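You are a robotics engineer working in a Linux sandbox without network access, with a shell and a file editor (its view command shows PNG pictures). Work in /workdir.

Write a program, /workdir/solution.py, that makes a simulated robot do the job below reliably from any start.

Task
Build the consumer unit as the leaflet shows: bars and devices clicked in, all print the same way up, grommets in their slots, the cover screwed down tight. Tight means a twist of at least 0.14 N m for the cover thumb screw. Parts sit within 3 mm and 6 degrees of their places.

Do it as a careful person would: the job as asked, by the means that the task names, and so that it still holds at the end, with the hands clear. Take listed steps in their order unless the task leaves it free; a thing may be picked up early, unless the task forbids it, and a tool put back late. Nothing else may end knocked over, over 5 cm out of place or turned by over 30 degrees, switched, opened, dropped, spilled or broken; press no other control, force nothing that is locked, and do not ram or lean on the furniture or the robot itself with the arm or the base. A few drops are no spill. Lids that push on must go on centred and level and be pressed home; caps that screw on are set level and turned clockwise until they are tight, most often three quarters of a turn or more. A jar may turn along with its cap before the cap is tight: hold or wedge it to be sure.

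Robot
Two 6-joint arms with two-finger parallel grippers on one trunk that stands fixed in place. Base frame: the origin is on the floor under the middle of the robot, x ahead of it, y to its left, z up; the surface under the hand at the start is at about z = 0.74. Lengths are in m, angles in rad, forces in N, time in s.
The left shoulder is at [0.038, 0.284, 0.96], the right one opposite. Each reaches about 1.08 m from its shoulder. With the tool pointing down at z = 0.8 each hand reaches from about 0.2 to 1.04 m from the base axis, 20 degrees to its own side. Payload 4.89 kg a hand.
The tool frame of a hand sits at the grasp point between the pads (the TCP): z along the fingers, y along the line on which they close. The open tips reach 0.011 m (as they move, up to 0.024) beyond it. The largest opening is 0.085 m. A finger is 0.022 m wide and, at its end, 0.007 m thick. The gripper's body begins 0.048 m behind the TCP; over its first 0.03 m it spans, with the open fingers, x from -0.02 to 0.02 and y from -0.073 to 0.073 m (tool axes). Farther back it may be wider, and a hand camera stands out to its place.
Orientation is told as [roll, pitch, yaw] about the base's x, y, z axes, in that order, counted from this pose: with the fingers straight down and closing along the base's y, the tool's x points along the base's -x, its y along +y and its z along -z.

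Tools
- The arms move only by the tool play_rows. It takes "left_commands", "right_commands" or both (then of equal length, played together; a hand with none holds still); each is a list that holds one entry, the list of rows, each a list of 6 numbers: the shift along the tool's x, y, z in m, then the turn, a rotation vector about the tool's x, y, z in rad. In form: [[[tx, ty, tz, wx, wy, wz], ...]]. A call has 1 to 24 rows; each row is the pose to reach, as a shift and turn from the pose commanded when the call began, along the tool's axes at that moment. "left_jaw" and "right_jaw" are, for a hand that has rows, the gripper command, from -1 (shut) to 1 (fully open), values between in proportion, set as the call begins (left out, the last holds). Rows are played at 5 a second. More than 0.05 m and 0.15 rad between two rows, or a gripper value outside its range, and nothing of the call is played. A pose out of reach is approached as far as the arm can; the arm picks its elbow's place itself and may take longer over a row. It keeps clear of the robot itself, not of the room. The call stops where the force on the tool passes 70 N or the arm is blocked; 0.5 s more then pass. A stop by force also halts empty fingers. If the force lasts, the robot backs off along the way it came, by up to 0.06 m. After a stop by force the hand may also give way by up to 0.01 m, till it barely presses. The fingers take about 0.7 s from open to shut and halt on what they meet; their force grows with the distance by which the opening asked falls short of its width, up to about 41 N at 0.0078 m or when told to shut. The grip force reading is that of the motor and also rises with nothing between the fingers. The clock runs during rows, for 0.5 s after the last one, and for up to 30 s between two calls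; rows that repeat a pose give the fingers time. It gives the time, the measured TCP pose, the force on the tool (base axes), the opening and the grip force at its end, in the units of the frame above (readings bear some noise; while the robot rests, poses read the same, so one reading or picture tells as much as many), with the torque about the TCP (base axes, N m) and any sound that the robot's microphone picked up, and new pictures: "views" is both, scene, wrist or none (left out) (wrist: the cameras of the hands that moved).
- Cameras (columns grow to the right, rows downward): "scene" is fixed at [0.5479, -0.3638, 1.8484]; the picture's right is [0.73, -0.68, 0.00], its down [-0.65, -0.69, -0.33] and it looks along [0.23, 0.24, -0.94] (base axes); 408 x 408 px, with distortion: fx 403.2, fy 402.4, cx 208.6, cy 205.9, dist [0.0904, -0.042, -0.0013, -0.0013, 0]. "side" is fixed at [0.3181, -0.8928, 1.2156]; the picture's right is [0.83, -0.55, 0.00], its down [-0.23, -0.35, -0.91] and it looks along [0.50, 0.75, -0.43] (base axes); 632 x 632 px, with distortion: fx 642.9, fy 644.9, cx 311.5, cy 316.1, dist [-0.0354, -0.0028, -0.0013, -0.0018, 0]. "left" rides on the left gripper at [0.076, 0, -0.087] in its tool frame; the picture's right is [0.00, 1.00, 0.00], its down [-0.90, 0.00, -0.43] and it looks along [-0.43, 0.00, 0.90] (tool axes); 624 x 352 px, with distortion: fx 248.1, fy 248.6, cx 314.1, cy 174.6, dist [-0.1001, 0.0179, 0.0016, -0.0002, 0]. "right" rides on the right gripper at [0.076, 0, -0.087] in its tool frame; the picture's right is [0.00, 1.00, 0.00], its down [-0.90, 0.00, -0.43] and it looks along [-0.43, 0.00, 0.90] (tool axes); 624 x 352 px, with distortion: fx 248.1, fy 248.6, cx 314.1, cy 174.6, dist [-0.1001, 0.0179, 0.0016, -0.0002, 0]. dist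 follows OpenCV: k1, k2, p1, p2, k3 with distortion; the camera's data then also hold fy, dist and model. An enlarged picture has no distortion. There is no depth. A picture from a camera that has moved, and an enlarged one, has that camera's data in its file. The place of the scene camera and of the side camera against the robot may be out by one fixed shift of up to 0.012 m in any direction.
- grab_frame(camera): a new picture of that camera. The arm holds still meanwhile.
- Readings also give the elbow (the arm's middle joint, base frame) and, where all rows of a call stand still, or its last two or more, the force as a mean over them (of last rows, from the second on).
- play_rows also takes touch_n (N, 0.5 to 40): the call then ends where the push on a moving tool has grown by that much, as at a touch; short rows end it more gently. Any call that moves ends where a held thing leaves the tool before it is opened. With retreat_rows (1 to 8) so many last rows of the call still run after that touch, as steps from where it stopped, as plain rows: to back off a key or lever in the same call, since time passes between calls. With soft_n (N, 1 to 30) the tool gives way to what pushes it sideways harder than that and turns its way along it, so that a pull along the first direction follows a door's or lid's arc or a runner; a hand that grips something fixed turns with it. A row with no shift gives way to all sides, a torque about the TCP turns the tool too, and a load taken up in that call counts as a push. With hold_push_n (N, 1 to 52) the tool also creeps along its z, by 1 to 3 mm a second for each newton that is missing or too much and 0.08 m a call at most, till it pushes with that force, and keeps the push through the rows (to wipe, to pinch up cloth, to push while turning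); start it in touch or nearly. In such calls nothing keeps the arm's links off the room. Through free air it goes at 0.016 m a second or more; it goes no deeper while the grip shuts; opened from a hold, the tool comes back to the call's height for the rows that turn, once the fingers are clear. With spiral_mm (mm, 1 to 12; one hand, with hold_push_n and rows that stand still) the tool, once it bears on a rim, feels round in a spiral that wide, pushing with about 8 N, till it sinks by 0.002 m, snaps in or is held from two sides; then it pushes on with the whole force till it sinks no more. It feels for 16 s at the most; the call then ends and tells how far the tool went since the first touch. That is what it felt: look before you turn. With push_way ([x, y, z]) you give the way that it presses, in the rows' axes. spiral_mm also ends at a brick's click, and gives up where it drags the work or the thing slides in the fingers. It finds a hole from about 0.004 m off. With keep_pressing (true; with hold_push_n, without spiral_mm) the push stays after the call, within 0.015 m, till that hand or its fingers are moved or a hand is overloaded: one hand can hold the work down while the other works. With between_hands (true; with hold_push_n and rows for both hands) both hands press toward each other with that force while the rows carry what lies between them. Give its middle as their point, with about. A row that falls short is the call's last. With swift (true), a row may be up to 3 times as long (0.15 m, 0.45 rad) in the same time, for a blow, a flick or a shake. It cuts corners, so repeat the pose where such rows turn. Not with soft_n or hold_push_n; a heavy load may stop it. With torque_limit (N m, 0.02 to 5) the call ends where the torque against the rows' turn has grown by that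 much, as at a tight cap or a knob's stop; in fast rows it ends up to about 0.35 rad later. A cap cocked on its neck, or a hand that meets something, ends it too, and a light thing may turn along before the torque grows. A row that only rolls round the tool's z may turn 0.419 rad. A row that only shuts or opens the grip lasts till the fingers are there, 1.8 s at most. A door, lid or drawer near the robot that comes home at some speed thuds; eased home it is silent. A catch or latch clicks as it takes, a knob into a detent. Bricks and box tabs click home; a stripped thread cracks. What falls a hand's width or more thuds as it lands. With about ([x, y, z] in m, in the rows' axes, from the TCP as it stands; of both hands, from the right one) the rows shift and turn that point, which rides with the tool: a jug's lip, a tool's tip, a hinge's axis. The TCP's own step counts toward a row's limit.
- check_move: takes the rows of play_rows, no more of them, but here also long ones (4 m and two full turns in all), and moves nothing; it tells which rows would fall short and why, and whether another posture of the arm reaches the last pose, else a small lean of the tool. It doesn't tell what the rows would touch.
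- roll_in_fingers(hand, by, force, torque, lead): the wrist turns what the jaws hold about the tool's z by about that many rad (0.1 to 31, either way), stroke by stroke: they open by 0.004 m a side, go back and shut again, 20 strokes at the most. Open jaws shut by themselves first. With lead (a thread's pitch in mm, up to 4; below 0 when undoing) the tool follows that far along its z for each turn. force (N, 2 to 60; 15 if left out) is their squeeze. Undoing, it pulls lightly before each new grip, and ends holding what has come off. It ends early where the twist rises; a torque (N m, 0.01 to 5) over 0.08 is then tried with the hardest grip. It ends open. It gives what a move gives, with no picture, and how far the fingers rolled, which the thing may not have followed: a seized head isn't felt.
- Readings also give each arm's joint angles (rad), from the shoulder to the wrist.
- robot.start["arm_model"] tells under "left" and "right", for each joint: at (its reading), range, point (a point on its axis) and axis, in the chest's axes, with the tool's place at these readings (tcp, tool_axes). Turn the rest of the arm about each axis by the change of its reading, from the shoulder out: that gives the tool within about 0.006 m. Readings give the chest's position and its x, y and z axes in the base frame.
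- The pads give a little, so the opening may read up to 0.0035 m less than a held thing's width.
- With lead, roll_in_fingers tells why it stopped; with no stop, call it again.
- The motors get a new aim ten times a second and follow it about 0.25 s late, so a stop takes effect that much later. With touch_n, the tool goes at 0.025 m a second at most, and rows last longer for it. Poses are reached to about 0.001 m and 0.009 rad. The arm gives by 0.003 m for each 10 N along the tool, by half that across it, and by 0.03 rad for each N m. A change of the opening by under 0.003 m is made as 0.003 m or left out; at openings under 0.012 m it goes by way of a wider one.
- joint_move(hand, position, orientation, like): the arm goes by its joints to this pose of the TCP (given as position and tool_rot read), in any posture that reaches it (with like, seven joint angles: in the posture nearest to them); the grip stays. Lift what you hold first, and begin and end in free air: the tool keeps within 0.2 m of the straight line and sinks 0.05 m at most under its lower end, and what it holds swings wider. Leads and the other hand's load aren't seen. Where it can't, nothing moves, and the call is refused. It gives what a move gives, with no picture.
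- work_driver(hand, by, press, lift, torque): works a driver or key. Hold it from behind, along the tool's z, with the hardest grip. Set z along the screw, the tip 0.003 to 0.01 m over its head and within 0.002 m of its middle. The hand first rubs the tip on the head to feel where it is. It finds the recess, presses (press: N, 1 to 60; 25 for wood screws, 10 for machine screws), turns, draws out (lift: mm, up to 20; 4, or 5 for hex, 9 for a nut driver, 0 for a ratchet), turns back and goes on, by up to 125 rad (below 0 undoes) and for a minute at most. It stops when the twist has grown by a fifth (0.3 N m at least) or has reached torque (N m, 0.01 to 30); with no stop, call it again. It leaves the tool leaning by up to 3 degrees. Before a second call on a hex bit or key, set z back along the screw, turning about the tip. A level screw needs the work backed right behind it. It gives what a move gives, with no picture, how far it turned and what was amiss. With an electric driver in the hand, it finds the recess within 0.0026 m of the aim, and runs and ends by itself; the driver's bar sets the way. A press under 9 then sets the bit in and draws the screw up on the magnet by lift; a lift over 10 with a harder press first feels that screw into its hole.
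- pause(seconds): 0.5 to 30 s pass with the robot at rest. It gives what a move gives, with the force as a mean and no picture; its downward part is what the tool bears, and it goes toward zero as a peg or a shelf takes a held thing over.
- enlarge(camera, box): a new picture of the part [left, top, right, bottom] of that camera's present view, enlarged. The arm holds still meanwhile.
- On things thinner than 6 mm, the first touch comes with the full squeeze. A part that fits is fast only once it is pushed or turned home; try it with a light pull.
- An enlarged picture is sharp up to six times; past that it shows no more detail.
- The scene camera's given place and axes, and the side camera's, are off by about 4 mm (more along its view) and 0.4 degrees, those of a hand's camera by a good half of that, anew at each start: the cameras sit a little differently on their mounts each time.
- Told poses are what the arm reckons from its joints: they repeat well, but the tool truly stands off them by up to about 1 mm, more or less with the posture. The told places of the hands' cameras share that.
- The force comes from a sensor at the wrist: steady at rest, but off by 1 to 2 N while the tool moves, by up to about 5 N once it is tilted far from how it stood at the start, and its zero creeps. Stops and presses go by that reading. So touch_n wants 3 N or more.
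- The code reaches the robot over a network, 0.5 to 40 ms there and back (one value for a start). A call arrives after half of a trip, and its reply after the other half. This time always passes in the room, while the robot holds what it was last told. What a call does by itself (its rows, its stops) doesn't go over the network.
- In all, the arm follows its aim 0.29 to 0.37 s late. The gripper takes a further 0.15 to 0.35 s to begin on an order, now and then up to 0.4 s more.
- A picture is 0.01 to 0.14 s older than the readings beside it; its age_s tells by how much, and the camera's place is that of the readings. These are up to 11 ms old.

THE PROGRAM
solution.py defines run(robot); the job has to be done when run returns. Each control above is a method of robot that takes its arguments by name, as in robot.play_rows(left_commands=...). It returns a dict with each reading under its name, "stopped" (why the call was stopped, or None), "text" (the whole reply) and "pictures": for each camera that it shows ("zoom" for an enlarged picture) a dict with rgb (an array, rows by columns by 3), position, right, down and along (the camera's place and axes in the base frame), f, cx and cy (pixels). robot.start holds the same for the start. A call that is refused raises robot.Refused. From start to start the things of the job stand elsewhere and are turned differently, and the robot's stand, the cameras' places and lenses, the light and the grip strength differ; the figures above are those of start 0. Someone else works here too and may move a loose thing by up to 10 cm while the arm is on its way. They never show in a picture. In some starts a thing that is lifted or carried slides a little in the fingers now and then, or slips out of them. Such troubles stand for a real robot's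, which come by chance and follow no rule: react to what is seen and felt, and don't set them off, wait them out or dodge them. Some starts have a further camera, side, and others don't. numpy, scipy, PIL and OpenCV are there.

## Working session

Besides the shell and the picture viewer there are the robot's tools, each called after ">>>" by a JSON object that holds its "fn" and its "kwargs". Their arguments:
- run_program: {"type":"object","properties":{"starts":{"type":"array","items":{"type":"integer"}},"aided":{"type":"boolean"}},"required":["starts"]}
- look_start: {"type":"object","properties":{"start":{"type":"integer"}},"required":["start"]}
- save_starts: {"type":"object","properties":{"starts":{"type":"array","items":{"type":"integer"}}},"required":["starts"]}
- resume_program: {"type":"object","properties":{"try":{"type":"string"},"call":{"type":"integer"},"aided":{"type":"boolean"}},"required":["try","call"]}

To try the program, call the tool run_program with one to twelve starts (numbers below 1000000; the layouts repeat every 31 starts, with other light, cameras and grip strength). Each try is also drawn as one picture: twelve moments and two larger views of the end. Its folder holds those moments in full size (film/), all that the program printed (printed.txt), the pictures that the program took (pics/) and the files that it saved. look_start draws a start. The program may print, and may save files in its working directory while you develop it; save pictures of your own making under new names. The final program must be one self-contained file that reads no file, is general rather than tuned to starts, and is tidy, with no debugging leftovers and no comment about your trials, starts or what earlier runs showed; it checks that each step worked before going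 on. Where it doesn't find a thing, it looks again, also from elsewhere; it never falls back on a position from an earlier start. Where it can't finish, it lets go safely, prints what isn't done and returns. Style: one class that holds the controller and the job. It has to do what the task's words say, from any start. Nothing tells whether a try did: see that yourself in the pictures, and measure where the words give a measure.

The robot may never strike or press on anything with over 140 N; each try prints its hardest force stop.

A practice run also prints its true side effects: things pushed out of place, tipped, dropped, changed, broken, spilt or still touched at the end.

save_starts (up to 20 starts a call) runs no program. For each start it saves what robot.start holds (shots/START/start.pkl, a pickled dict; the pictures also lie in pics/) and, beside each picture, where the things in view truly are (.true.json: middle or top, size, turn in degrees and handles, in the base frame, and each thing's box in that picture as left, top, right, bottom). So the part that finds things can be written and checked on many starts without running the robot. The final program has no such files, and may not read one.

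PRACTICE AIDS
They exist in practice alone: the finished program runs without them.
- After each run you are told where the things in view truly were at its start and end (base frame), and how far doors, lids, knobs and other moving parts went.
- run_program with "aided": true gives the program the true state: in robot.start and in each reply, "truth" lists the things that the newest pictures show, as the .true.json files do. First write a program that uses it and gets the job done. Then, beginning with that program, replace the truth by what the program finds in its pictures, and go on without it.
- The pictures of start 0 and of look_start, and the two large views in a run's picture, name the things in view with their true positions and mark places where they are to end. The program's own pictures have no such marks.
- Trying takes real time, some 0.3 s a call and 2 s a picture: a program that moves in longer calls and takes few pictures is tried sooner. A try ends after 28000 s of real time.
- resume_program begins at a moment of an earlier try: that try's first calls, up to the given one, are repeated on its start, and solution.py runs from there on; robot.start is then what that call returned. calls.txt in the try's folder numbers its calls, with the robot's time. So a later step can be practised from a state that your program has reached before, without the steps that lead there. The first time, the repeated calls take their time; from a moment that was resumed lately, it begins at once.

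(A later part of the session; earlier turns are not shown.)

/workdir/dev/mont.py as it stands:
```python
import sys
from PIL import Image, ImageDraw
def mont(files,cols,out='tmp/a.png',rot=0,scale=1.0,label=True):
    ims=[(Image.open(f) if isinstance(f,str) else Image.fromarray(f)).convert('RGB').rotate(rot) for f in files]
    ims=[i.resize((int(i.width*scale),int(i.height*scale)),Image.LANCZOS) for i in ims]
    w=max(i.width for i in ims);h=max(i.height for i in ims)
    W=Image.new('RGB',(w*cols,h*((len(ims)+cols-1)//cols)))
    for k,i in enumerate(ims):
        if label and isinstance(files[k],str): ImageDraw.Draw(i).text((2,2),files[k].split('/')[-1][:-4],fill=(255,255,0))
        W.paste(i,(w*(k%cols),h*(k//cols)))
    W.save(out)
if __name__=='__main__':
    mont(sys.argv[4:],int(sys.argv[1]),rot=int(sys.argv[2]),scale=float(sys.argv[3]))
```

```bash
cd /workdir; d=$(ls -d runs/* | tail -1); cat $d/printed.txt | cut -c1-330;  python3 dev/mont.py 3 180 1 $d/held.png $d/above.png $d/after.png
```

```text
down 7.6 [0.8228, -0.3959, 0.8103] [0.0, 0.002, 1.679] F [0.8, 0.0, 0.1] T [0.0, 0.11, 0.01] w 0.0605 0.1 None [] ["right joints allow a turn about the tool's z of"]
grip 9.8 [0.8228, -0.3959, 0.8105] [0.002, 0.002, 1.679] F [1.0, 0.0, 0.3] T [-0.01, 0.13, 0.01] w 0.045 40.4 None [] ["right joints allow a turn about the tool's z of"]
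up 11.7 [0.8225, -0.3962, 0.9102] [0.002, 0.002, 1.679] F [0.6, 0.1, -1.1] T [-0.03, 0.1, 0.0] w 0.045 40.3 None [] ["right joints allow a turn about the tool's z of"]
above 16.0 [0.8457, -0.1096, 0.8305] [0.002, -0.003, 1.574] F [0.1, 0.0, -0.7] T [0.0, 0.02, 0.01] w 0.045 40.2 None [] ["right joints allow a turn about the tool's z of"]
push 17.4 [0.8457, -0.1094, 0.8291] [0.002, -0.003, 1.574] F [0.5, 0.0, -1.0] T [-0.01, 0.08, 0.0] w 0.045 40.2 None [] ["right joints allow a turn about the tool's z of"]
push 18.7 [0.8458, -0.1094, 0.8281] [0.002, -0.003, 1.574] F [0.7, 0.2, -0.6] T [-0.03, 0.11, 0.02] w 0.045 40.3 None [] ["right joints allow a turn about the tool's z of"]
push 19.9 [0.8459, -0.1094, 0.8277] [0.002, -0.003, 1.574] F [0.4, 0.2, -0.7] T [-0.02, 0.07, 0.02] w 0.045 41.0 None [] ["right joints allow a turn about the tool's z of"]
push 21.2 [0.8459, -0.1095, 0.826] [0.002, -0.003, 1.574] F [0.7, 0.1, -1.0] T [-0.03, 0.11, 0.01] w 0.045 40.6 None [] ["right joints allow a turn about the tool's z of"]
push 22.4 [0.8458, -0.1094, 0.8255] [0.002, -0.003, 1.574] F [0.5, 0.1, -0.9] T [-0.02, 0.08, 0.01] w 0.045 40.6 None [] ["right joints allow a turn about the tool's z of"]
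push 23.7 [0.8459, -0.1095, 0.8241] [0.002, -0.003, 1.574] F [0.8, -0.1, -0.7] T [0.0, 0.13, 0.01] w 0.045 40.6 None [] ["right joints allow a turn about the tool's z of"]
push 24.9 [0.8459, -0.1094, 0.8235] [0.002, -0.003, 1.574] F [0.7, 0.1, -1.0] T [-0.02, 0.12, 0.01] w 0.045 40.4 None [] ["right joints allow a turn about the tool's z of"]
push 26.1 [0.846, -0.1095, 0.8219] [0.002, -0.002, 1.574] F [0.8, -0.1, -0.7] T [0.0, 0.12, 0.01] w 0.045 39.9 None [] ["right joints allow a turn about the tool's z of"]
push 27.4 [0.846, -0.1095, 0.8216] [0.002, -0.002, 1.574] F [0.8, 0.0, -0.8] T [-0.01, 0.12, 0.01] w 0.045 40.1 None [] ["right joints allow a turn about the tool's z of"]
push 28.6 [0.846, -0.1094, 0.8201] [0.004, -0.002, 1.574] F [0.8, -0.4, -0.7] T [-0.02, 0.12, 0.03] w 0.045 40.4 None [] ["right joints allow a turn about the tool's z of"]
push 29.9 [0.846, -0.1096, 0.8197] [0.004, -0.002, 1.574] F [0.5, -0.4, -0.3] T [-0.04, 0.1, 0.03] w 0.045 40.0 None [] ["right joints allow a turn about the tool's z of"]
push 31.1 [0.8461, -0.1099, 0.8182] [0.002, -0.002, 1.576] F [0.2, -0.7, -0.9] T [-0.08, 0.01, 0.05] w 0.045 40.3 None [] ["right joints allow a turn about the tool's z of"]
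push 32.4 [0.846, -0.11, 0.817] [0.002, -0.002, 1.574] F [0.6, -0.6, -0.7] T [0.0, 0.07, 0.03] w 0.045 40.1 None [] ["right joints allow a turn about the tool's z of"]
push 33.6 [0.846, -0.11, 0.8166] [0.002, -0.002, 1.574] F [0.4, -0.5, -0.7] T [0.02, 0.08, 0.02] w 0.045 40.6 None [] ["right joints allow a turn about the tool's z of"]
push 34.9 [0.846, -0.1099, 0.8161] [0.002, -0.002, 1.574] F [0.8, -0.6, 2.3] T [0.02, 0.06, 0.01] w 0.045 40.0 None [] ["right joints allow a turn about the tool's z of"]
push 36.1 [0.846, -0.1099, 0.8161] [0.002, -0.002, 1.574] F [-0.3, -0.2, 5.5] T [-0.04, 0.38, 0.03] w 0.045 40.5 None [] ["right joints allow a turn about the tool's z of"]
off 0.0031080540535840017 time_s: 37.4
left_position: [0.5005, 0.5001, 1.0]
left_tool_rot: [0.0, 0.0, 0.0]
left_wrist_force: [0.5, -0.2, 0.4]
left_mean force: [0.45, 0.07, 0.4]
left_torque: [0.01, 0.06, -0.02]
left_width: 0.0853
left_finger_force: 0.1
left_joint angles: [-0.483, -0.091, 0.0, 2.03, 1.939, 1.571, -0.483]
left_elbow: [0.0289, 0.3961, 1.383]
right_position: [0.8462, -0.1099, 0.8161]
right_tool_rot: [0.002, -0.002, 1.574]
right_wrist_force: [2.0, -0.4, 5.8]
right_mean force: [0.17, -0.49, 6.15]
right_torque: [-0.01, 0.24, 0.03]
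right_width: 0.045
right_finger_force: 40.5
right_joint angles: [0.216, 1.023, 0.0, 0.867, 1.888, 1.569, -1.358]
right_elbow: [0.4129, -0.3361, 1.1821]
right joints allow a turn about the tool's z of: [4.363, -1.571]
chest position: [-0.0002, 0.0001, 0.96]
chest axes: [[1.0, 0.0, 0.0002], [0.0, 1.0, 0.0], [-0.0002, 0.0, 1.0]]
push 37.4 [0.8462, -0.1099, 0.8161] [0.002, -0.002, 1.574] F [2.0, -0.4, 5.8] T [-0.01, 0.24, 0.03] w 0.045 40.5 None [] ["right joints allow a turn about the tool's z of"]
off 0.004112177038990417 time_s: 38.6
left_position: [0.5005, 0.5001, 1.0]
left_tool_rot: [0.0, 0.0, 0.0]
left_wrist_force: [0.5, 0.2, 0.4]
left_mean force: [0.45, 0.12, 0.39]
left_torque: [-0.03, 0.06, -0.01]
left_width: 0.0853
left_finger_force: 0.0
left_joint angles: [-0.483, -0.091, 0.0, 2.03, 1.939, 1.571, -0.483]
left_elbow: [0.0289, 0.3961, 1.383]
right_position: [0.8463, -0.1099, 0.8161]
right_tool_rot: [0.002, -0.002, 1.574]
right_wrist_force: [1.8, -0.1, 5.9]
right_mean force: [0.56, -0.27, 6.16]
right_torque: [-0.03, 0.19, 0.02]
right_width: 0.045
right_finger_force: 40.7
right_joint angles: [0.216, 1.023, 0.0, 0.867, 1.888, 1.569, -1.358]
right_elbow: [0.4128, -0.3359, 1.1811]
right joints allow a turn about the tool's z of: [4.363, -1.571]
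chest position: [-0.0001, 0.0001, 0.96]
chest axes: [[1.0, 0.0, 0.0002], [0.0, 1.0, 0.0], [-0.0002, 0.0, 1.0]]
push 38.6 [0.8463, -0.1099, 0.8161] [0.002, -0.002, 1.574] F [1.8, -0.1, 5.9] T [-0.03, 0.19, 0.02] w 0.045 40.7 None [] ["right joints allow a turn about the tool's z of"]
off 0.00534602656184944 time_s: 39.9
left_position: [0.5005, 0.5001, 1.0]
left_tool_rot: [0.0, 0.0, 0.0]
left_wrist_force: [0.6, 0.1, 0.2]
left_mean force: [0.49, 0.09, 0.32]
left_torque: [-0.03, 0.08, -0.02]
left_width: 0.0853
left_finger_force: 0.0
left_joint angles: [-0.483, -0.091, 0.0, 2.03, 1.939, 1.571, -0.483]
left_elbow: [0.0289, 0.3961, 1.383]
right_position: [0.8467, -0.11, 0.8163]
right_tool_rot: [0.002, -0.002, 1.574]
right_wrist_force: [0.0, 0.0, 7.9]
right_mean force: [-0.29, -0.38, 8.03]
right_torque: [-0.04, 0.39, 0.02]
right_width: 0.045
right_finger_force: 39.5
right_joint angles: [0.216, 1.023, 0.0, 0.866, 1.888, 1.569, -1.358]
right_elbow: [0.4128, -0.3359, 1.1811]
right joints allow a turn about the tool's z of: [4.363, -1.571]
chest position: [-0.0002, 0.0001, 0.96]
chest axes: [[1.0, 0.0, 0.0002], [0.0, 1.0, 0.0], [-0.0002, 0.0, 1.0]]
push 39.9 [0.8467, -0.11, 0.8163] [0.002, -0.002, 1.574] F [0.0, 0.0, 7.9] T [-0.04, 0.39, 0.02] w 0.045 39.5 None [] ["right joints allow a turn about the tool's z of"]
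off 0.006258594091327527 time_s: 41.1
left_position: [0.5005, 0.5001, 1.0]
left_tool_rot: [0.0, 0.0, 0.0]
left_wrist_force: [0.2, 0.4, 0.6]
left_mean force: [0.44, 0.03, 0.35]
left_torque: [-0.06, 0.02, -0.02]
left_width: 0.0853
left_finger_force: 0.1
left_joint angles: [-0.483, -0.091, 0.0, 2.03, 1.939, 1.571, -0.483]
left_elbow: [0.0289, 0.3961, 1.383]
right_position: [0.8468, -0.1097, 0.8162]
right_tool_rot: [0.002, 0.002, 1.576]
right_wrist_force: [-0.5, -1.4, 9.5]
right_mean force: [0.88, -1.11, 9.63]
right_torque: [-0.11, -0.25, 0.02]
right_width: 0.045
right_finger_force: 40.8
right_joint angles: [0.216, 1.025, 0.0, 0.864, 1.887, 1.571, -1.36]
right_elbow: [0.413, -0.335, 1.181]
right joints allow a turn about the tool's z of: [4.363, -1.571]
chest position: [-0.0002, 0.0001, 0.96]
chest axes: [[1.0, 0.0, 0.0002], [0.0, 1.0, 0.0], [-0.0002, 0.0, 1.0]]
push 41.1 [0.8468, -0.1097, 0.8162] [0.002, 0.002, 1.576] F [-0.5, -1.4, 9.5] T [-0.11, -0.25, 0.02] w 0.045 40.8 None [] ["right joints allow a turn about the tool's z of"]
off 0.007140728254176879 time_s: 42.4
left_position: [0.5004, 0.5001, 1.0001]
left_tool_rot: [0.0, 0.0, 0.0]
left_wrist_force: [0.3, -0.1, 0.4]
left_mean force: [0.42, 0.05, 0.35]
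left_torque: [0.0, 0.04, -0.01]
left_width: 0.0853
left_finger_force: 0.1
left_joint angles: [-0.483, -0.091, 0.0, 2.03, 1.939, 1.571, -0.483]
left_elbow: [0.0289, 0.3961, 1.383]
right_position: [0.8467, -0.1097, 0.8161]
right_tool_rot: [-0.002, 0.0, 1.576]
right_wrist_force: [3.2, -1.2, 9.7]
right_mean force: [-0.26, -0.75, 12.46]
right_torque: [-0.13, 0.13, 0.07]
right_width: 0.045
right_finger_force: 41.0
right_joint angles: [0.216, 1.023, 0.0, 0.867, 1.892, 1.571, -1.36]
right_elbow: [0.413, -0.335, 1.181]
right joints allow a turn about the tool's z of: [4.363, -1.571]
chest position: [-0.0003, 0.0001, 0.96]
chest axes: [[1.0, 0.0, 0.0004], [0.0, 1.0, 0.0], [-0.0004, 0.0, 1.0]]
push 42.4 [0.8467, -0.1097, 0.8161] [-0.002, 0.0, 1.576] F [3.2, -1.2, 9.7] T [-0.13, 0.13, 0.07] w 0.045 41.0 None [] ["right joints allow a turn about the tool's z of"]
off 0.008025584090893222 time_s: 43.6
left_position: [0.5003, 0.5001, 1.0001]
left_tool_rot: [0.0, 0.0, 0.0]
left_wrist_force: [0.4, 0.3, 0.5]
left_mean force: [0.45, 0.12, 0.34]
left_torque: [-0.06, 0.06, -0.01]
left_width: 0.0853
left_finger_force: 0.1
left_joint angles: [-0.483, -0.091, 0.0, 2.03, 1.939, 1.571, -0.483]
left_elbow: [0.0289, 0.3961, 1.383]
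right_position: [0.8465, -0.1096, 0.816]
right_tool_rot: [-0.004, 0.0, 1.576]
right_wrist_force: [1.8, -1.7, 10.3]
right_mean force: [-1.13, -1.57, 13.11]
right_torque: [-0.03, 0.3, 0.06]
right_width: 0.045
right_finger_force: 40.4
right_joint angles: [0.216, 1.023, 0.0, 0.871, 1.895, 1.573, -1.36]
right_elbow: [0.413, -0.3349, 1.1821]
right joints allow a turn about the tool's z of: [4.363, -1.571]
chest position: [-0.0004, 0.0001, 0.96]
chest axes: [[1.0, 0.0, 0.0004], [0.0, 1.0, 0.0], [-0.0004, 0.0, 1.0]]
push 43.6 [0.8465, -0.1096, 0.816] [-0.004, 0.0, 1.576] F [1.8, -1.7, 10.3] T [-0.03, 0.3, 0.06] w 0.045 40.4 None [] ["right joints allow a turn about the tool's z of"]
open 45.7 [0.8464, -0.1096, 0.816] [-0.004, 0.0, 1.576] F [0.5, -0.1, 0.6] T [0.03, 0.09, 0.01] w 0.0601 0.1 None [] ["right joints allow a turn about the tool's z of"]
off 0.007502666192761028 time_s: 47.1
left_position: [0.5007, 0.5001, 0.9999]
left_tool_rot: [0.0, 0.0, 0.0]
left_wrist_force: [0.1, -0.1, 0.6]
left_torque: [0.0, 0.02, -0.01]
left_width: 0.0853
left_finger_force: 0.0
left_joint angles: [-0.483, -0.091, 0.0, 2.03, 1.939, 1.571, -0.483]
left_elbow: [0.0289, 0.3961, 1.383]
right_position: [0.8463, -0.1096, 0.9085]
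right_tool_rot: [-0.004, 0.0, 1.576]
right_wrist_force: [0.4, 0.4, -0.3]
right_torque: [-0.06, 0.07, 0.01]
right_width: 0.0601
right_finger_force: 0.1
right_joint angles: [0.216, 0.951, 0.0, 0.764, 1.719, 1.573, -1.36]
right_elbow: [0.3959, -0.339, 1.2069]
right joints allow a turn about the tool's z of: [4.363, -1.571]
chest position: [0.0, 0.0001, 0.96]
chest axes: [[1.0, 0.0, 0.0], [0.0, 1.0, 0.0], [0.0, 0.0, 1.0]]
[{'name': 'consumer unit case', 'centre': [0.846, -0.007, 0.767], 'size': [0.27, 0.18, 0.054], 'yaw': -90.0, 'tilt': 0, 'foot_top_z': [0.74, 0.794]}, {'name': 'yellow plug-on breaker', 'centre': [0.846, -0.106, 0.783], 'size': [0.018, 0.08, 0.074], 'yaw': -90.0, 'tilt': 0, 'foot_top_z': [0.746, 0.82]}]
off 0.007073188814106416 None []
wall 57.8 [0.8463, 0.1264, 0.7991] [-0.002, 0.0, 0.004] F [-0.4, 0.0, 0.8] T [-0.08, -0.28, 0.13] w 0.0028 37.0 None [] ["left joints allow a turn about the tool's z of"]
pull 59.0 [0.8461, 0.1261, 0.7991] [0.002, 0.0, 0.005] F [0.6, 4.5, 1.1] T [0.02, 0.05, 0.13] w 0.0028 36.8 None [] ["left joints allow a turn about the tool's z of"]
pull 60.3 [0.8464, 0.1238, 0.7991] [0.004, 0.0, 0.004] F [-0.2, 4.7, 0.4] T [0.01, 0.05, 0.08] w 0.0028 37.0 None [] ["left joints allow a turn about the tool's z of"]
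pull 61.5 [0.8459, 0.1223, 0.7992] [0.004, 0.002, 0.005] F [-0.6, 5.0, 1.1] T [-0.01, -0.41, 0.13] w 0.0028 36.8 None [] ["left joints allow a turn about the tool's z of"]
pull 62.8 [0.8461, 0.1203, 0.7993] [0.004, 0.002, 0.004] F [-1.3, 5.3, -0.3] T [-0.08, -0.3, 0.07] w 0.0028 36.5 None [] ["left joints allow a turn about the tool's z of"]
lift 64.6 [0.8461, 0.1263, 0.8064] [0.009, -0.004, 0.0] F [0.3, -0.3, -7.2] T [0.22, -0.01, -0.03] w 0.0031 36.8 None [] ["left joints allow a turn about the tool's z of"]
shift 68.9 [0.9157, 0.126, 0.8003] [-0.002, 0.002, -0.016] F [-4.2, 1.0, -1.1] T [-0.07, 0.11, -0.55] w 0.0031 36.4 None [] ["left joints allow a turn about the tool's z of"]
```

View /workdir/tmp/a.png

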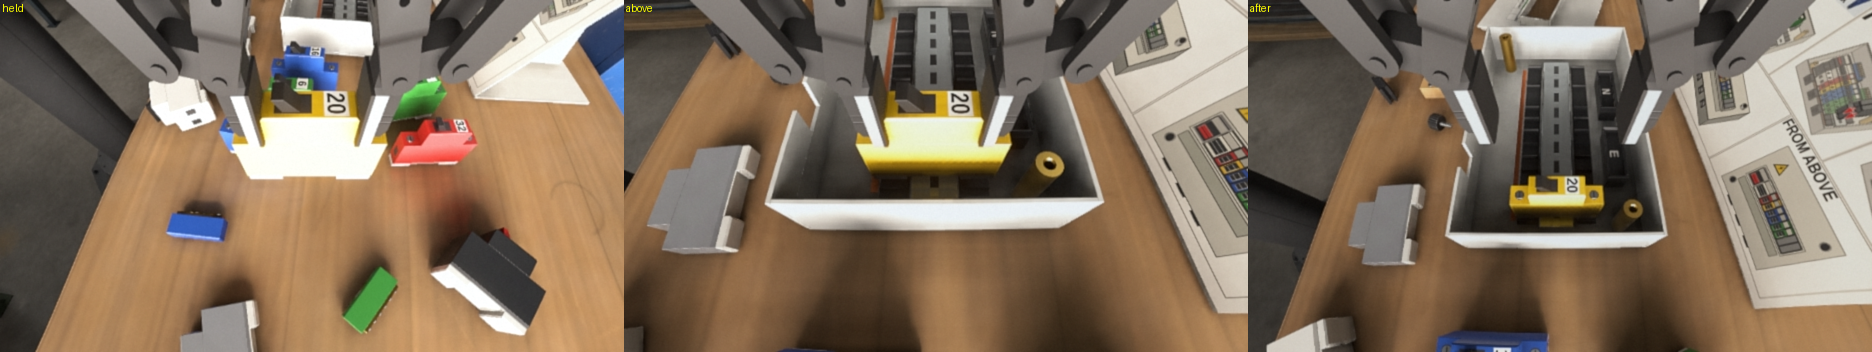

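```bash
mkdir -p /workdir/src; cd /workdir; cat > src/a_geometry.py <<'E'
"""Builds the consumer unit of the leaflet with two arms and their hand cameras.

Every part has a small model of convex solids. The hand cameras survey the table, colour proposes
where each part lies, and a fit of the model's edges gives its pose. A planner finds a grip that
suits both the pick and the seat, by way of the table or the screw stand where a part has to be
turned or handed to the other arm. Parts are measured again in the fingers, pressed home and checked.
"""
from functools import lru_cache
from itertools import combinations, product
from types import SimpleNamespace as Record

import cv2
import numpy as np
from scipy.spatial import ConvexHull
from scipy.spatial.transform import Rotation

MM = 0.001
TABLE = 0.74
HANDS = ("left", "right")
SIDE = {"left": 1.0, "right": -1.0}
UP = np.array([0.0, 0.0, 1.0])
POINT_DOWN = np.diag([-1.0, 1.0, -1.0])


# ---------------------------------------------------------------- poses

def turn(axis, degrees):
    """Rotation matrix about the x, y or z axis."""
    return Rotation.from_euler(axis, degrees, degrees=True).as_matrix()


def pose(position=(0, 0, 0), rotation=np.eye(3)):
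    out = np.eye(4)
    out[:3, :3], out[:3, 3] = rotation, position
    return out


def inverse(frame):
    return pose(-frame[:3, :3].T @ frame[:3, 3], frame[:3, :3].T)


def carried(frame, points):
    """Points of a frame, told in its parent frame."""
    return np.asarray(points) @ frame[:3, :3].T + frame[:3, 3]


def shifted(frame, step):
    return pose(frame[:3, 3] + step, frame[:3, :3])


def step_of(frame):
    """A pose as a shift and a rotation vector."""
    return np.r_[frame[:3, 3], Rotation.from_matrix(frame[:3, :3]).as_rotvec()]


def pose_of(step):
    return pose(step[:3], Rotation.from_rotvec(step[3:]).as_matrix())


def gap(first, second):
    """Distance and angle between two poses."""
    step = step_of(inverse(first) @ second)
    return np.linalg.norm(step[:3]), np.linalg.norm(step[3:])


def unit(vector):
    return vector / np.maximum(np.linalg.norm(vector, axis=-1, keepdims=True), 1e-12)


# ---------------------------------------------------------------- solids (given in mm)

def solid(points, tone, smooth=False):
    points = np.array(points, float) * MM
    equations = ConvexHull(points).equations
    _, first = np.unique(equations.round(6) + 0.0, axis=0, return_index=True)
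    return Record(points=points, planes=equations[first], tone=tone, smooth=smooth)


def box(x, y, z, tone):
    return solid(list(product(x, y, z)), tone)


def tapered(x, y, levels, tone):
    """Stacked rectangles (z, half x, half y) about one upright axis."""
    return solid([(x + i * a, y + j * b, z) for z, a, b in levels for i in (-1, 1) for j in (-1, 1)], tone)


def drum(x, y, levels, tone, sides=20):
    """Stacked circles (z, radius) about one upright axis."""
    angles = np.arange(sides) * 2 * np.pi / sides
    return solid([(x + r * np.cos(a), y + r * np.sin(a), z) for z, r in levels for a in angles], tone, True)


def plane_stack(solids):
    most = max(len(s.planes) for s in solids)
    return np.array([s.planes[np.minimum(np.arange(most), len(s.planes) - 1)] for s in solids])


def inside(planes, points):
    """For each point and solid, whether the point lies in it."""
    return (np.einsum("spk,mk->msp", planes[..., :3], points) + planes[..., 3]).max(axis=2) < 0


def edge_samples(solids, spacing):
    """Points along the edges that can show: rows of place, direction, both face normals, roundness."""
    rows = []
    for index, s in enumerate(solids):
        touches = np.abs(s.points @ s.planes[:, :3].T + s.planes[:, 3]) < 1e-7
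        for a, b in combinations(range(len(s.planes)), 2):
            ends = s.points[touches[:, a] & touches[:, b]]
            if len(ends) != 2:
                continue
            length = np.linalg.norm(ends[1] - ends[0])
            first, second = s.planes[a, :3], s.planes[b, :3]
            if length < (0.4 if s.smooth else 2.5) * MM:
                continue
            count = max(1, round(length / spacing))
            for t in (np.arange(count) + 0.5) / count:
                rows.append(np.r_[ends[0] + t * (ends[1] - ends[0]), (ends[1] - ends[0]) / length,
                                  first, second, s.smooth and first @ second > 0.8, index])
    rows = np.array(rows)
    planes, tones = plane_stack(solids), np.array([s.tone for s in solids])
    own = rows[:, 13].astype(int)
    filled, alike = [], []
    for i, j in ((1, -1), (-1, 1), (1, 1)):
        hit = inside(planes, rows[:, :3] + 0.1 * MM * (i * rows[:, 6:9] + j * rows[:, 9:12]))
        filled.append(hit.any(axis=1))
        alike.append((hit & (tones == tones[own, None])).any(axis=1))
    count = np.sum(filled, axis=0)
    seam = (count == 1) & np.any(alike, axis=0)
    return rows[(count < 3) & ~seam]


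def face_samples(solids, spacing):
    """Points on the bare faces, with their normals and tones."""
    rng = np.random.default_rng(0)
    points, normals, tones = [], [], []
    for s in solids:
        hull = ConvexHull(s.points)
        corners = s.points[hull.simplices]
        areas = np.linalg.norm(np.cross(corners[:, 1] - corners[:, 0], corners[:, 2] - corners[:, 0]), axis=1)
        chosen = rng.choice(len(areas), int(hull.area / spacing ** 2) + 1, p=areas / areas.sum())
        points.append(np.einsum("mc,mck->mk", rng.dirichlet(np.ones(3), len(chosen)), corners[chosen]))
        normals.append(hull.equations[chosen, :3])
        tones += [s.tone] * len(chosen)
    points, normals = np.vstack(points), np.vstack(normals)
    bare = ~inside(plane_stack(solids), points + 0.1 * MM * normals).any(axis=1)
    return Record(points=points[bare], normals=normals[bare], tones=np.array(tones)[bare])


def shape(body, details=(), spacing=2.5):
    """A part's model. The body hides things and can be run into; the details only show."""
    solids = list(body) + list(details)
    lows = np.array([s.points.min(axis=0) for s in body])
    highs = np.array([s.points.max(axis=0) for s in body])
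    low, high = lows.min(axis=0), highs.max(axis=0)
    return Record(body=body, planes=plane_stack(body), edges=edge_samples(solids, spacing * MM),
                  faces=face_samples(solids, 1.4 * spacing * MM), middles=(lows + highs) / 2,
                  halves=(highs - lows) / 2, corners=np.array(list(product(*zip(low, high)))),
                  centre=(low + high) / 2, radius=np.linalg.norm(high - low) / 2)
E
cat > src/d_vision.py <<'E'
# ---------------------------------------------------------------- pictures

def project(view, points):
    """Pixels and depths of base-frame points."""
    local = carried(inverse(view.pose), points)
    depth = local[:, 2]
    x, y = (np.clip(local[:, k] / np.maximum(depth, 1e-3), -2.0, 2.0) for k in (0, 1))
    k1, k2, p1, p2, k3 = view.dist
    r2 = x * x + y * y
    radial = 1 + r2 * (k1 + r2 * (k2 + r2 * k3))
    x, y = (x * radial + 2 * p1 * x * y + p2 * (r2 + 2 * x * x),
            y * radial + p1 * (r2 + 2 * y * y) + 2 * p2 * x * y)
    return np.stack([x, y], axis=1) * view.focal + view.centre, depth


def in_frame(view, pixels, depth, margin):
    size = np.array(view.rgb.shape[1::-1])
    return (depth > 0.03) & (pixels >= margin).all(axis=1) & (pixels <= size - 1 - margin).all(axis=1)


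def sample(image, pixels):
    pixels = np.asarray(pixels, np.float32)
    return cv2.remap(image, pixels[..., 0], pixels[..., 1], cv2.INTER_LINEAR, borderMode=cv2.BORDER_REPLICATE)


def hidden(points, eye, things):
    """Which points one of the things (model, pose) hides from the eye."""
    out = np.zeros(len(points), bool)
    rays = unit(eye - points)
    for model, frame in things:
        offset = carried(frame, model.centre) - points
        along = np.maximum((offset * rays).sum(axis=1), 0)
        near = np.flatnonzero(~out & (np.linalg.norm(offset - along[:, None] * rays, axis=1) < model.radius))
        if len(near):
            normals = model.planes[..., :3].reshape(-1, 3).T
            size = (len(near),) + model.planes.shape[:2]
            height = (carried(inverse(frame), points[near]) @ normals).reshape(size) + model.planes[..., 3]
            slope = (rays[near] @ frame[:3, :3] @ normals).reshape(size)
            slope[np.abs(slope) < 1e-9] = 1e-9
            cut = -(height + 0.08 * MM) / slope
            enter = np.where(slope < 0, cut, 0).max(axis=2).clip(0)
            leave = np.where(slope > 0, cut, np.inf).min(axis=2)
            out[near] = (leave > enter).any(axis=1)
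    return out


def visible_edges(view, model, frame, things):
    """The model's edge samples that this view shows."""
    edges = model.edges
    points, eye = carried(frame, edges[:, :3]), view.pose[:3, 3]
    rays = unit(eye - points) @ frame[:3, :3]
    first, second = (rays * edges[:, 6:9]).sum(axis=1), (rays * edges[:, 9:12]).sum(axis=1)
    keep = in_frame(view, *project(view, points), 4) & (np.maximum(first, second) > 0)
    keep &= ((edges[:, 12] == 0) | (first * second < 0)) & (np.abs((rays * edges[:, 3:6]).sum(axis=1)) < 0.95)
    keep[keep] = ~hidden(points[keep], eye, [(model, frame), (view.hand_model, view.tool)] + things)
    return edges[keep]


def edge_lines(view, frame, edges):
    """Places, pixels, pixel normals and pixels per metre of edge samples."""
    points = carried(frame, edges[:, :3])
    pixels, depth = project(view, points)
    along = unit(project(view, points + 0.2 * MM * edges[:, 3:6] @ frame[:3, :3].T)[0] - pixels)
    return points, pixels, along[:, ::-1] * [1, -1], view.focal[0] / depth


def edge_contrast(view, pixels, normals, offsets):
    """How clear an edge lies across each normal at these pixel offsets: 1 is about the least that counts."""
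    along = normals[:, ::-1] * [-1, 1]
    offsets = np.r_[offsets[0] - 1, offsets, offsets[-1] + 1]
    line = pixels[:, None] + offsets[None, :, None] * normals[:, None]
    strips = [sample(view.image, line + k * along[:, None]) for k in (-2, 0, 2)]
    mean = sum(strips) / 3
    across = np.linalg.norm(mean[:, 2:] - mean[:, :-2], axis=2)
    lengthwise = np.linalg.norm(strips[2] - strips[0], axis=2)[:, 1:-1] / 2
    return across, np.maximum(across - lengthwise, 0) / (5 + 0.09 * mean[:, 1:-1].mean(axis=2))


def match_edges(view, pixels, normals, reach):
    """Offset in pixels to the nearest clear edge along each normal, and a weight for it."""
    span = int(np.ceil(reach)) + 1
    offsets = np.arange(-span, span + 1.0)
    across, contrast = edge_contrast(view, pixels, normals, offsets)
    before, here, after = across[:, :-2], across[:, 1:-1], across[:, 2:]
    worth = np.where((here >= before) & (here > after), np.tanh(contrast[:, 1:-1] / 2.5), 0)
    best = (worth * np.exp(-0.5 * (offsets[1:-1] / (0.6 * reach)) ** 2)).argmax(axis=1)
    pick = np.arange(len(best)), best
    bend = np.minimum(before[pick] - 2 * here[pick] + after[pick], -1e-6)
    fine = np.clip(0.5 * (before[pick] - after[pick]) / bend, -0.5, 0.5)
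    return offsets[1:-1][best] + fine, np.clip(3 * worth[pick] - 0.5, 0, 1)


def edge_equations(view, frame, edges, reach):
    """Weighted linear equations for a base-frame shift of each edge sample (reach in metres)."""
    points, pixels, normals, scale = edge_lines(view, frame, edges)
    reach = max(1.5, reach * np.median(scale))
    offset, weight = match_edges(view, pixels, normals, reach)
    slopes = np.stack([((project(view, points + 1e-4 * axis)[0] - pixels) * normals).sum(axis=1) / 1e-4
                       for axis in np.eye(3)], axis=1)
    weight = np.sqrt(weight / (1 + (offset / (0.4 * reach)) ** 2)) / (0.6 + 0.3 * reach)
    return points, slopes * weight[:, None], offset * weight


def twist_columns(frame, points, slopes):
    """Slopes against a shift and turn of the frame, in its own axes."""
    return np.hstack([slopes @ frame[:3, :3], np.cross(points - frame[:3, 3], slopes) @ frame[:3, :3]])


def fit(model, frame, views, things, freedom, reaches=(4, 3, 2, 1.2, 0.7, 0.5)):
    """Fit a pose to the edges in the views. freedom is (axes, spreads): how far it may shift and turn."""
    axes, spreads = freedom
    pivot = pose(carried(frame, model.centre), axes)
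    held, step = inverse(pivot) @ frame, np.zeros(6)
    for reach in reaches:
        seen = [(view, visible_edges(view, model, frame, things)) for view in views]
        for _ in range(2):
            rows, values = [np.diag(1 / spreads)], [-step / spreads]
            for view, edges in seen:
                if len(edges) >= 6:
                    points, slopes, offsets = edge_equations(view, frame, edges, reach * MM)
                    rows.append(twist_columns(pose(carried(frame, model.centre), axes), points, slopes) / 3)
                    values.append(offsets / 3)
            step += np.linalg.lstsq(np.vstack(rows), np.concatenate(values), rcond=None)[0]
            frame = pivot @ pose_of(step) @ held
    return frame


def edge_support(model, frame, views, things):
    """The share of the visible edge samples that lie on an edge of the picture, and their number."""
    hits = []
    for view in views:
        edges = visible_edges(view, model, frame, things)
        if len(edges) >= 6:
            _, pixels, normals, scale = edge_lines(view, frame, edges)
            offset, weight = match_edges(view, pixels, normals, 2.0)
            hits.append(weight * np.exp(-0.5 * (offset / np.maximum(0.8, 0.45 * MM * scale)) ** 2))
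    hits = np.concatenate(hits) if hits else np.zeros(0)
    return (hits.mean() if len(hits) else 0.0), len(hits)
E
cat > src/c_arm.py <<'E'
# ---------------------------------------------------------------- arm and gripper

UPPER_ARM, FOREARM, ARM_OFFSET, WRIST_LINK, TOOL_LENGTH = 0.425, 0.392, 0.134, 0.100, 0.242
JOINT_LOW = np.array([-2.9, -1.6, 0.22, -1.1, 0.25, -2.98])
JOINT_HIGH = np.array([2.9, 1.9, 2.6, 4.7, 2.89, 2.98])
OPEN = 0.085
CAMERA = pose((0.076, 0, -0.087), turn("y", -25.45) @ turn("z", 90))


def arm_base(hand):
    return np.array([0.06, SIDE[hand] * 0.42, 0.96])


def arm_chain(hand, joints):
    """The tool's pose, and the places of elbow, forearm end, first and second wrist joint."""
    side = SIDE[hand]
    heading, shoulder, elbow, wrist, lean, roll = joints
    swing = Rotation.from_euler("z", -side * heading).as_matrix()
    pitch = shoulder + elbow - wrist
    first = UPPER_ARM * np.array([np.sin(shoulder), 0, np.cos(shoulder)])
    second = first + FOREARM * np.array([np.sin(shoulder + elbow), 0, np.cos(shoulder + elbow)])
    third = second - [0, side * ARM_OFFSET, 0]
    fourth = third + WRIST_LINK * np.array([np.cos(pitch), 0, -np.sin(pitch)])
    places = carried(pose(arm_base(hand), swing), [first, second, third, fourth])
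    axes = swing @ Rotation.from_euler("YXZ", [pitch, side * (lean - np.pi / 2), side * roll]).as_matrix() @ POINT_DOWN
    return pose(places[3] + TOOL_LENGTH * axes[:, 2], axes), places


def arm_joints(hand, tools):
    """Joint angles (elbow up) for one tool pose or a stack of them, and which are within reach."""
    side, axes = SIDE[hand], tools[..., :3, :3] @ POINT_DOWN
    wrist = tools[..., :3, 3] - TOOL_LENGTH * tools[..., :3, 2] - arm_base(hand)
    radius = np.maximum(np.hypot(wrist[..., 0], wrist[..., 1]), ARM_OFFSET + 1e-6)
    heading = np.arctan2(wrist[..., 1], wrist[..., 0]) + side * np.arcsin(ARM_OFFSET / radius)
    cos, sin = np.cos(heading)[..., None], np.sin(heading)[..., None]
    outward, sideways = cos * axes[..., 0, :] + sin * axes[..., 1, :], cos * axes[..., 1, :] - sin * axes[..., 0, :]
    pitch = np.arctan2(outward[..., 2], axes[..., 2, 2])
    far = np.sqrt(radius ** 2 - ARM_OFFSET ** 2) - WRIST_LINK * np.cos(pitch)
    high = wrist[..., 2] + WRIST_LINK * np.sin(pitch)
    elbow = np.arccos(np.clip((far ** 2 + high ** 2 - UPPER_ARM ** 2 - FOREARM ** 2) / (2 * UPPER_ARM * FOREARM), -1, 1))
    shoulder = np.arctan2(far, high) - np.arctan2(FOREARM * np.sin(elbow), UPPER_ARM + FOREARM * np.cos(elbow))
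    joints = np.stack([-side * heading, shoulder, elbow, shoulder + elbow - pitch,
                       np.pi / 2 - side * np.arcsin(np.clip(sideways[..., 2], -1, 1)),
                       side * np.arctan2(sideways[..., 0], sideways[..., 1])], axis=-1)
    return joints, ((joints > JOINT_LOW) & (joints < JOINT_HIGH)).all(axis=-1)


def tip_reach(width):
    """How far the finger tips stand beyond the tool's origin at this opening."""
    return np.sqrt(0.0575 ** 2 - (0.037 - (OPEN - width) / 2) ** 2) - 0.033


def finger_solids(opening, grow=0.0):
    """Pad, knuckle and links of both fingers at an opening in mm."""
    tip, inner, solids = tip_reach(opening * MM) / MM, opening / 2, []
    for side in (-1, 1):
        for levels in (((tip + grow, 8.5, inner, inner + 7), (tip - 4, 11, inner, inner + 7.5),
                        (tip - 38, 11, inner, inner + 14)),
                       ((tip - 30, 14, inner + 7, inner + 14), (tip - 39, 19.5, inner + 1, inner + 20),
                        (tip - 48, 19.5, inner, inner + 32), (-78, 19.5, 7, 69), (-95, 19.5, 7, 69))):
            solids.append(solid([(i * (half + grow), side * y, z) for z, half, near, far in levels
                                 for i in (-1, 1) for y in (near - grow / 2, far + grow)], "dark"))
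    return solids


@lru_cache(maxsize=None)
def hand_outline(opening):
    """What the gripper hides from its camera, at an opening in mm."""
    solids = finger_solids(opening, grow=1.5) + [box((-22, 22), (-45, 45), (-100, -56), "dark")]
    return Record(planes=plane_stack(solids), centre=np.array([0, 0, -0.04]), radius=0.11)
E
cat > dev/vis.py <<'E'
"""dev helpers on top of the src modules"""
import glob,pickle,json,os,sys
from PIL import Image
_src=''.join(open(f).read()+'\n\n' for f in sorted(glob.glob('/workdir/src/[a-f]_*.py')))
open('/workdir/tmp/_core.py','w').write(_src)
exec(compile(_src,'/workdir/tmp/_core.py','exec'))
np.set_printoptions(precision=4,suppress=True,linewidth=200)
def mkview(p,hand='left',width=85,mount=np.eye(4)):
    R=Rotation.from_matrix(np.stack([p['right'],p['down'],p['along']],1)).as_matrix()
    told=pose(p['position'],R)
    return Record(rgb=p['rgb'],image=cv2.GaussianBlur(p['rgb'].astype(np.float32),(0,0),0.7),told=told,pose=told@mount,hand=hand,
        focal=np.array([p['f'],p.get('fy',p['f'])]),centre=np.array([p['cx'],p['cy']]),dist=np.array(p.get('dist',np.zeros(5))),
        tool=told@inverse(CAMERA),hand_model=hand_outline(width))
def loadpic(path):
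    p=json.load(open(path[:-4]+'.json')); p['rgb']=np.array(Image.open(path).convert('RGB')); return p
def overlay(view,items,things=[],scale=2,gamma=0.75,color=(0,255,255)):
    im=cv2.resize((255*(view.rgb/255.)**gamma).astype(np.uint8),None,fx=scale,fy=scale,interpolation=cv2.INTER_CUBIC)
    for k,(m,f) in enumerate(items):
        e=visible_edges(view,m,f,things+[t for j,t in enumerate(items) if j!=k])
        if len(e)==0: continue
        for u in (project(view,carried(f,e[:,:3]))[0]+0.5)*scale-0.5:
            cv2.circle(im,(int(round(u[0]*4)),int(round(u[1]*4))),3,color,-1,cv2.LINE_AA,2)
    return im
from mont import mont
E
cat > dev/dims.py <<'E'
import sys; sys.path.insert(0,'dev')
from vis import *
def dimfit(builders,params,poses,views,free,mounts,reaches=(4,3,2,1.5,1,0.7,0.5,0.4),sig=3.0):
    """builders: name->f(params)->shape; poses name->pose; views: list of (view,[names])"""
    names=list(poses); hands=list(mounts); P=dict(params); ms={h:step_of(mounts[h]) for h in hands}
    for reach in reaches:
        models={n:builders[n](P) for n in names}
        D={}
        for n in names:
            e0=models[n].edges
            for k in free:
                Q=dict(P); Q[k]+=0.01; e1=builders[n](Q).edges
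                from scipy.spatial import cKDTree
                j=cKDTree(np.c_[e1[:,:3],1e-3*e1[:,6:12]]).query(np.c_[e0[:,:3],1e-3*e0[:,6:12]])[1]
                d=(e1[j,:3]-e0[:,:3])/0.01; d-=e0[:,3:6]*(d*e0[:,3:6]).sum(1,keepdims=True); d[np.linalg.norm(d,axis=1)>4e-3]=0
                D[n,k]=d
        N=len(free)+3*len(names)+6*len(hands); A=[];B=[]
        for v,ns in views:
            v.pose=v.told@pose_of(ms[v.hand])
            for n in ns:
                m=models[n]; m.edges=np.c_[m.edges[:,:14],np.arange(len(m.edges))]
                e=visible_edges(v,m,poses[n],[(models[o],poses[o]) for o in names if o!=n])
                if len(e)<6: continue
                pts,sl,off=edge_equations(v,poses[n],e,reach*MM); idx=e[:,14].astype(int)
                a=np.zeros((len(e),N))
                for i,k in enumerate(free): a[:,i]=(sl*(D[n,k][idx]@poses[n][:3,:3].T)).sum(1)
                o=len(free)+3*names.index(n); a[:,o:o+3]=twist_columns(pose(poses[n][:3,3]),pts,sl)[:,[0,1,5]]
                o=len(free)+3*len(names)+6*hands.index(v.hand); a[:,o:o+6]=-twist_columns(v.pose,pts,sl)
                A.append(a);B.append(off)
        pr=np.r_[np.full(len(free),1/sig),np.tile([100,100,10],len(names)),np.tile([300,300,300,200,200,200],len(hands))]
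        A.append(np.diag(pr)); B.append(np.r_[np.zeros(len(free)+3*len(names)),-np.concatenate([ms[h] for h in hands])*pr[-6*len(hands):]])
        A=np.vstack(A);B=np.concatenate(B); x=np.linalg.lstsq(A,B,rcond=None)[0]
        for i,k in enumerate(free): P[k]+=x[i]
        for i,n in enumerate(names):
            s=x[len(free)+3*i:][:3]; poses[n]=pose(poses[n][:3,3]+[s[0],s[1],0],turn('z',np.degrees(s[2]))@poses[n][:3,:3])
        for i,h in enumerate(hands): ms[h]=ms[h]+x[len(free)+3*len(names)+6*i:][:6]
    sd=np.sqrt(np.diag(np.linalg.inv(A.T@A)))
    print(' '.join(f'{k}={P[k]:.2f}({sd[i]:.2f})' for i,k in enumerate(free)))
    for n in names: print(n,poses[n][:3,3],np.degrees(np.arctan2(poses[n][1,0],poses[n][0,0])).round(2))
    for h in hands: print(h,ms[h]*1000); mounts[h]=pose_of(ms[h])
    for v,ns in views: v.pose=v.told@mounts[v.hand]
    return P,{n:builders[n](P) for n in names}
def case(P):
    g=Record(**P); W=135;H=90;t=g.wall
    body=[box((-W,W),(-H,H),(0,g.floor),'white'),box((-W,W),(H-t,H),(0,g.top),'white'),box((-W,W),(-H,t-H),(0,g.slotz),'white')]
    body+=[box((s*W,s*(W-t)),(-H,H),(0,g.top),'white') for s in(-1,1)]
    xs=[-W,-60-g.slot,-60+g.slot,-g.slot,g.slot,60-g.slot,60+g.slot,W]
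    body+=[box(xs[i:i+2],(-H,t-H),(g.slotz,g.top),'white') for i in range(0,8,2)]
    body+=[box((-g.railx,g.railx),(g.ry-g.raily,g.ry+g.raily),(g.floor,g.railz),'grey')]
    body+=[drum(s*g.px,s*g.py,[(g.floor,g.pr),(g.pz,g.pr)],'brass') for s in(-1,1)]
    det=[drum(s*g.px,s*g.py,[(g.pz,g.hr),(g.pz+.2,g.hr)],'dark') for s in(-1,1)]
    for x in (g.n,g.e):
        body+=[box((x-g.hx,x+g.hx),(g.hy-g.hw,g.hy+g.hw),(g.floor,g.hz),'dark')]
    det+=[box((x-7.5,x+7.5),(g.ry-3,g.ry+3),(g.railz,g.railz+.2),'dark') for x in range(-100,101,25)]
    det+=[box((-g.sx,g.sx),(g.ry+s*g.s0,g.ry+s*g.s1),(g.floor,g.sz),'dark') for s in(-1,1)]
    det+=[box((-g.cx,g.cx),(g.c0,g.c1),(g.floor,g.cz),'brass')]
    return shape(body,det,4)
def cover(P):
    g=Record(**P)
    body=[box((-135,135),(-90,90),(g.v0,g.v1),'white')]
    body+=[box((-g.wx-g.wt,g.wx+g.wt),(g.wc+s*g.wy,g.wc+s*(g.wy+g.wt)),(g.v1,g.v2),'white') for s in(-1,1)]
    body+=[box((s*g.wx,s*(g.wx+g.wt)),(g.wc-g.wy,g.wc+g.wy),(g.v1,g.v2),'white') for s in(-1,1)]
    det=[drum(s*g.qx,s*g.qy,[(g.v1,g.qr),(g.v1+.2,g.qr)],'dark') for s in(-1,1)]
    return shape(body,det,4)
def block(P):
    g=Record(**P)
    return shape([box((-g.bx,g.bx),(-g.by,g.by),(0,g.bz),'wood')],[drum(s*x,0,[(g.bz,r),(g.bz+.2,r)],'dark') for s in(-1,1) for x,r in((g.bh,g.br),(g.bs,g.bsr))])
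P=dict(wall=3,floor=3,top=54,slotz=30,slot=12,railx=115,raily=17,railz=12,ry=0,px=112,py=68,pr=7.5,pz=54,hr=3,n=-45,e=45,hx=31,hy=60,hw=10,hz=26,sx=113,s0=20,s1=40,sz=6,cx=108,c0=-47,c1=-42,cz=4,
  v0=6,v1=9,v2=23,wx=109,wy=23.5,wt=3,wc=0,qx=112,qy=68,qr=3,bx=47,by=13,bz=20,bh=23,br=3.5,bs=41,bsr=3.7)
L=lambda n:pickle.load(open(f'runs/005_start0/{n}.pkl','rb'))
views=[(mkview(L(f'case{i}')),['case']) for i in range(6)]+[(mkview(L(f'cover{i}')),['cover']) for i in range(4)]+[(mkview(L(f'block{i}')),['block']) for i in range(3)]
views+=[(mkview(loadpic(f)),['case'] if k<10 else ['cover']) for k,f in enumerate(sorted(glob.glob('runs/004_start0/pics/*_zoom.png')))]
poses=dict(case=pose([0.846,-0.007,0.74],turn('z',-90)),cover=pose([0.841,0.303,0.74],turn('z',-106)),block=pose([0.68,0.084,0.74],turn('z',-90)))
B=dict(case=case,cover=cover,block=block)
if __name__=='__main__':
    M={n:B[n](P) for n in B}
    mont([overlay(v,[(M[n],poses[n]) for n in ns],scale=1) for v,ns in [views[i] for i in (2,4,5,6,7,10,11,13,20)]],3,rot=180)
E
time python3 dev/dims.py
```

```text
real	0m2.780s
user	0m2.570s
sys	0m0.347s
```

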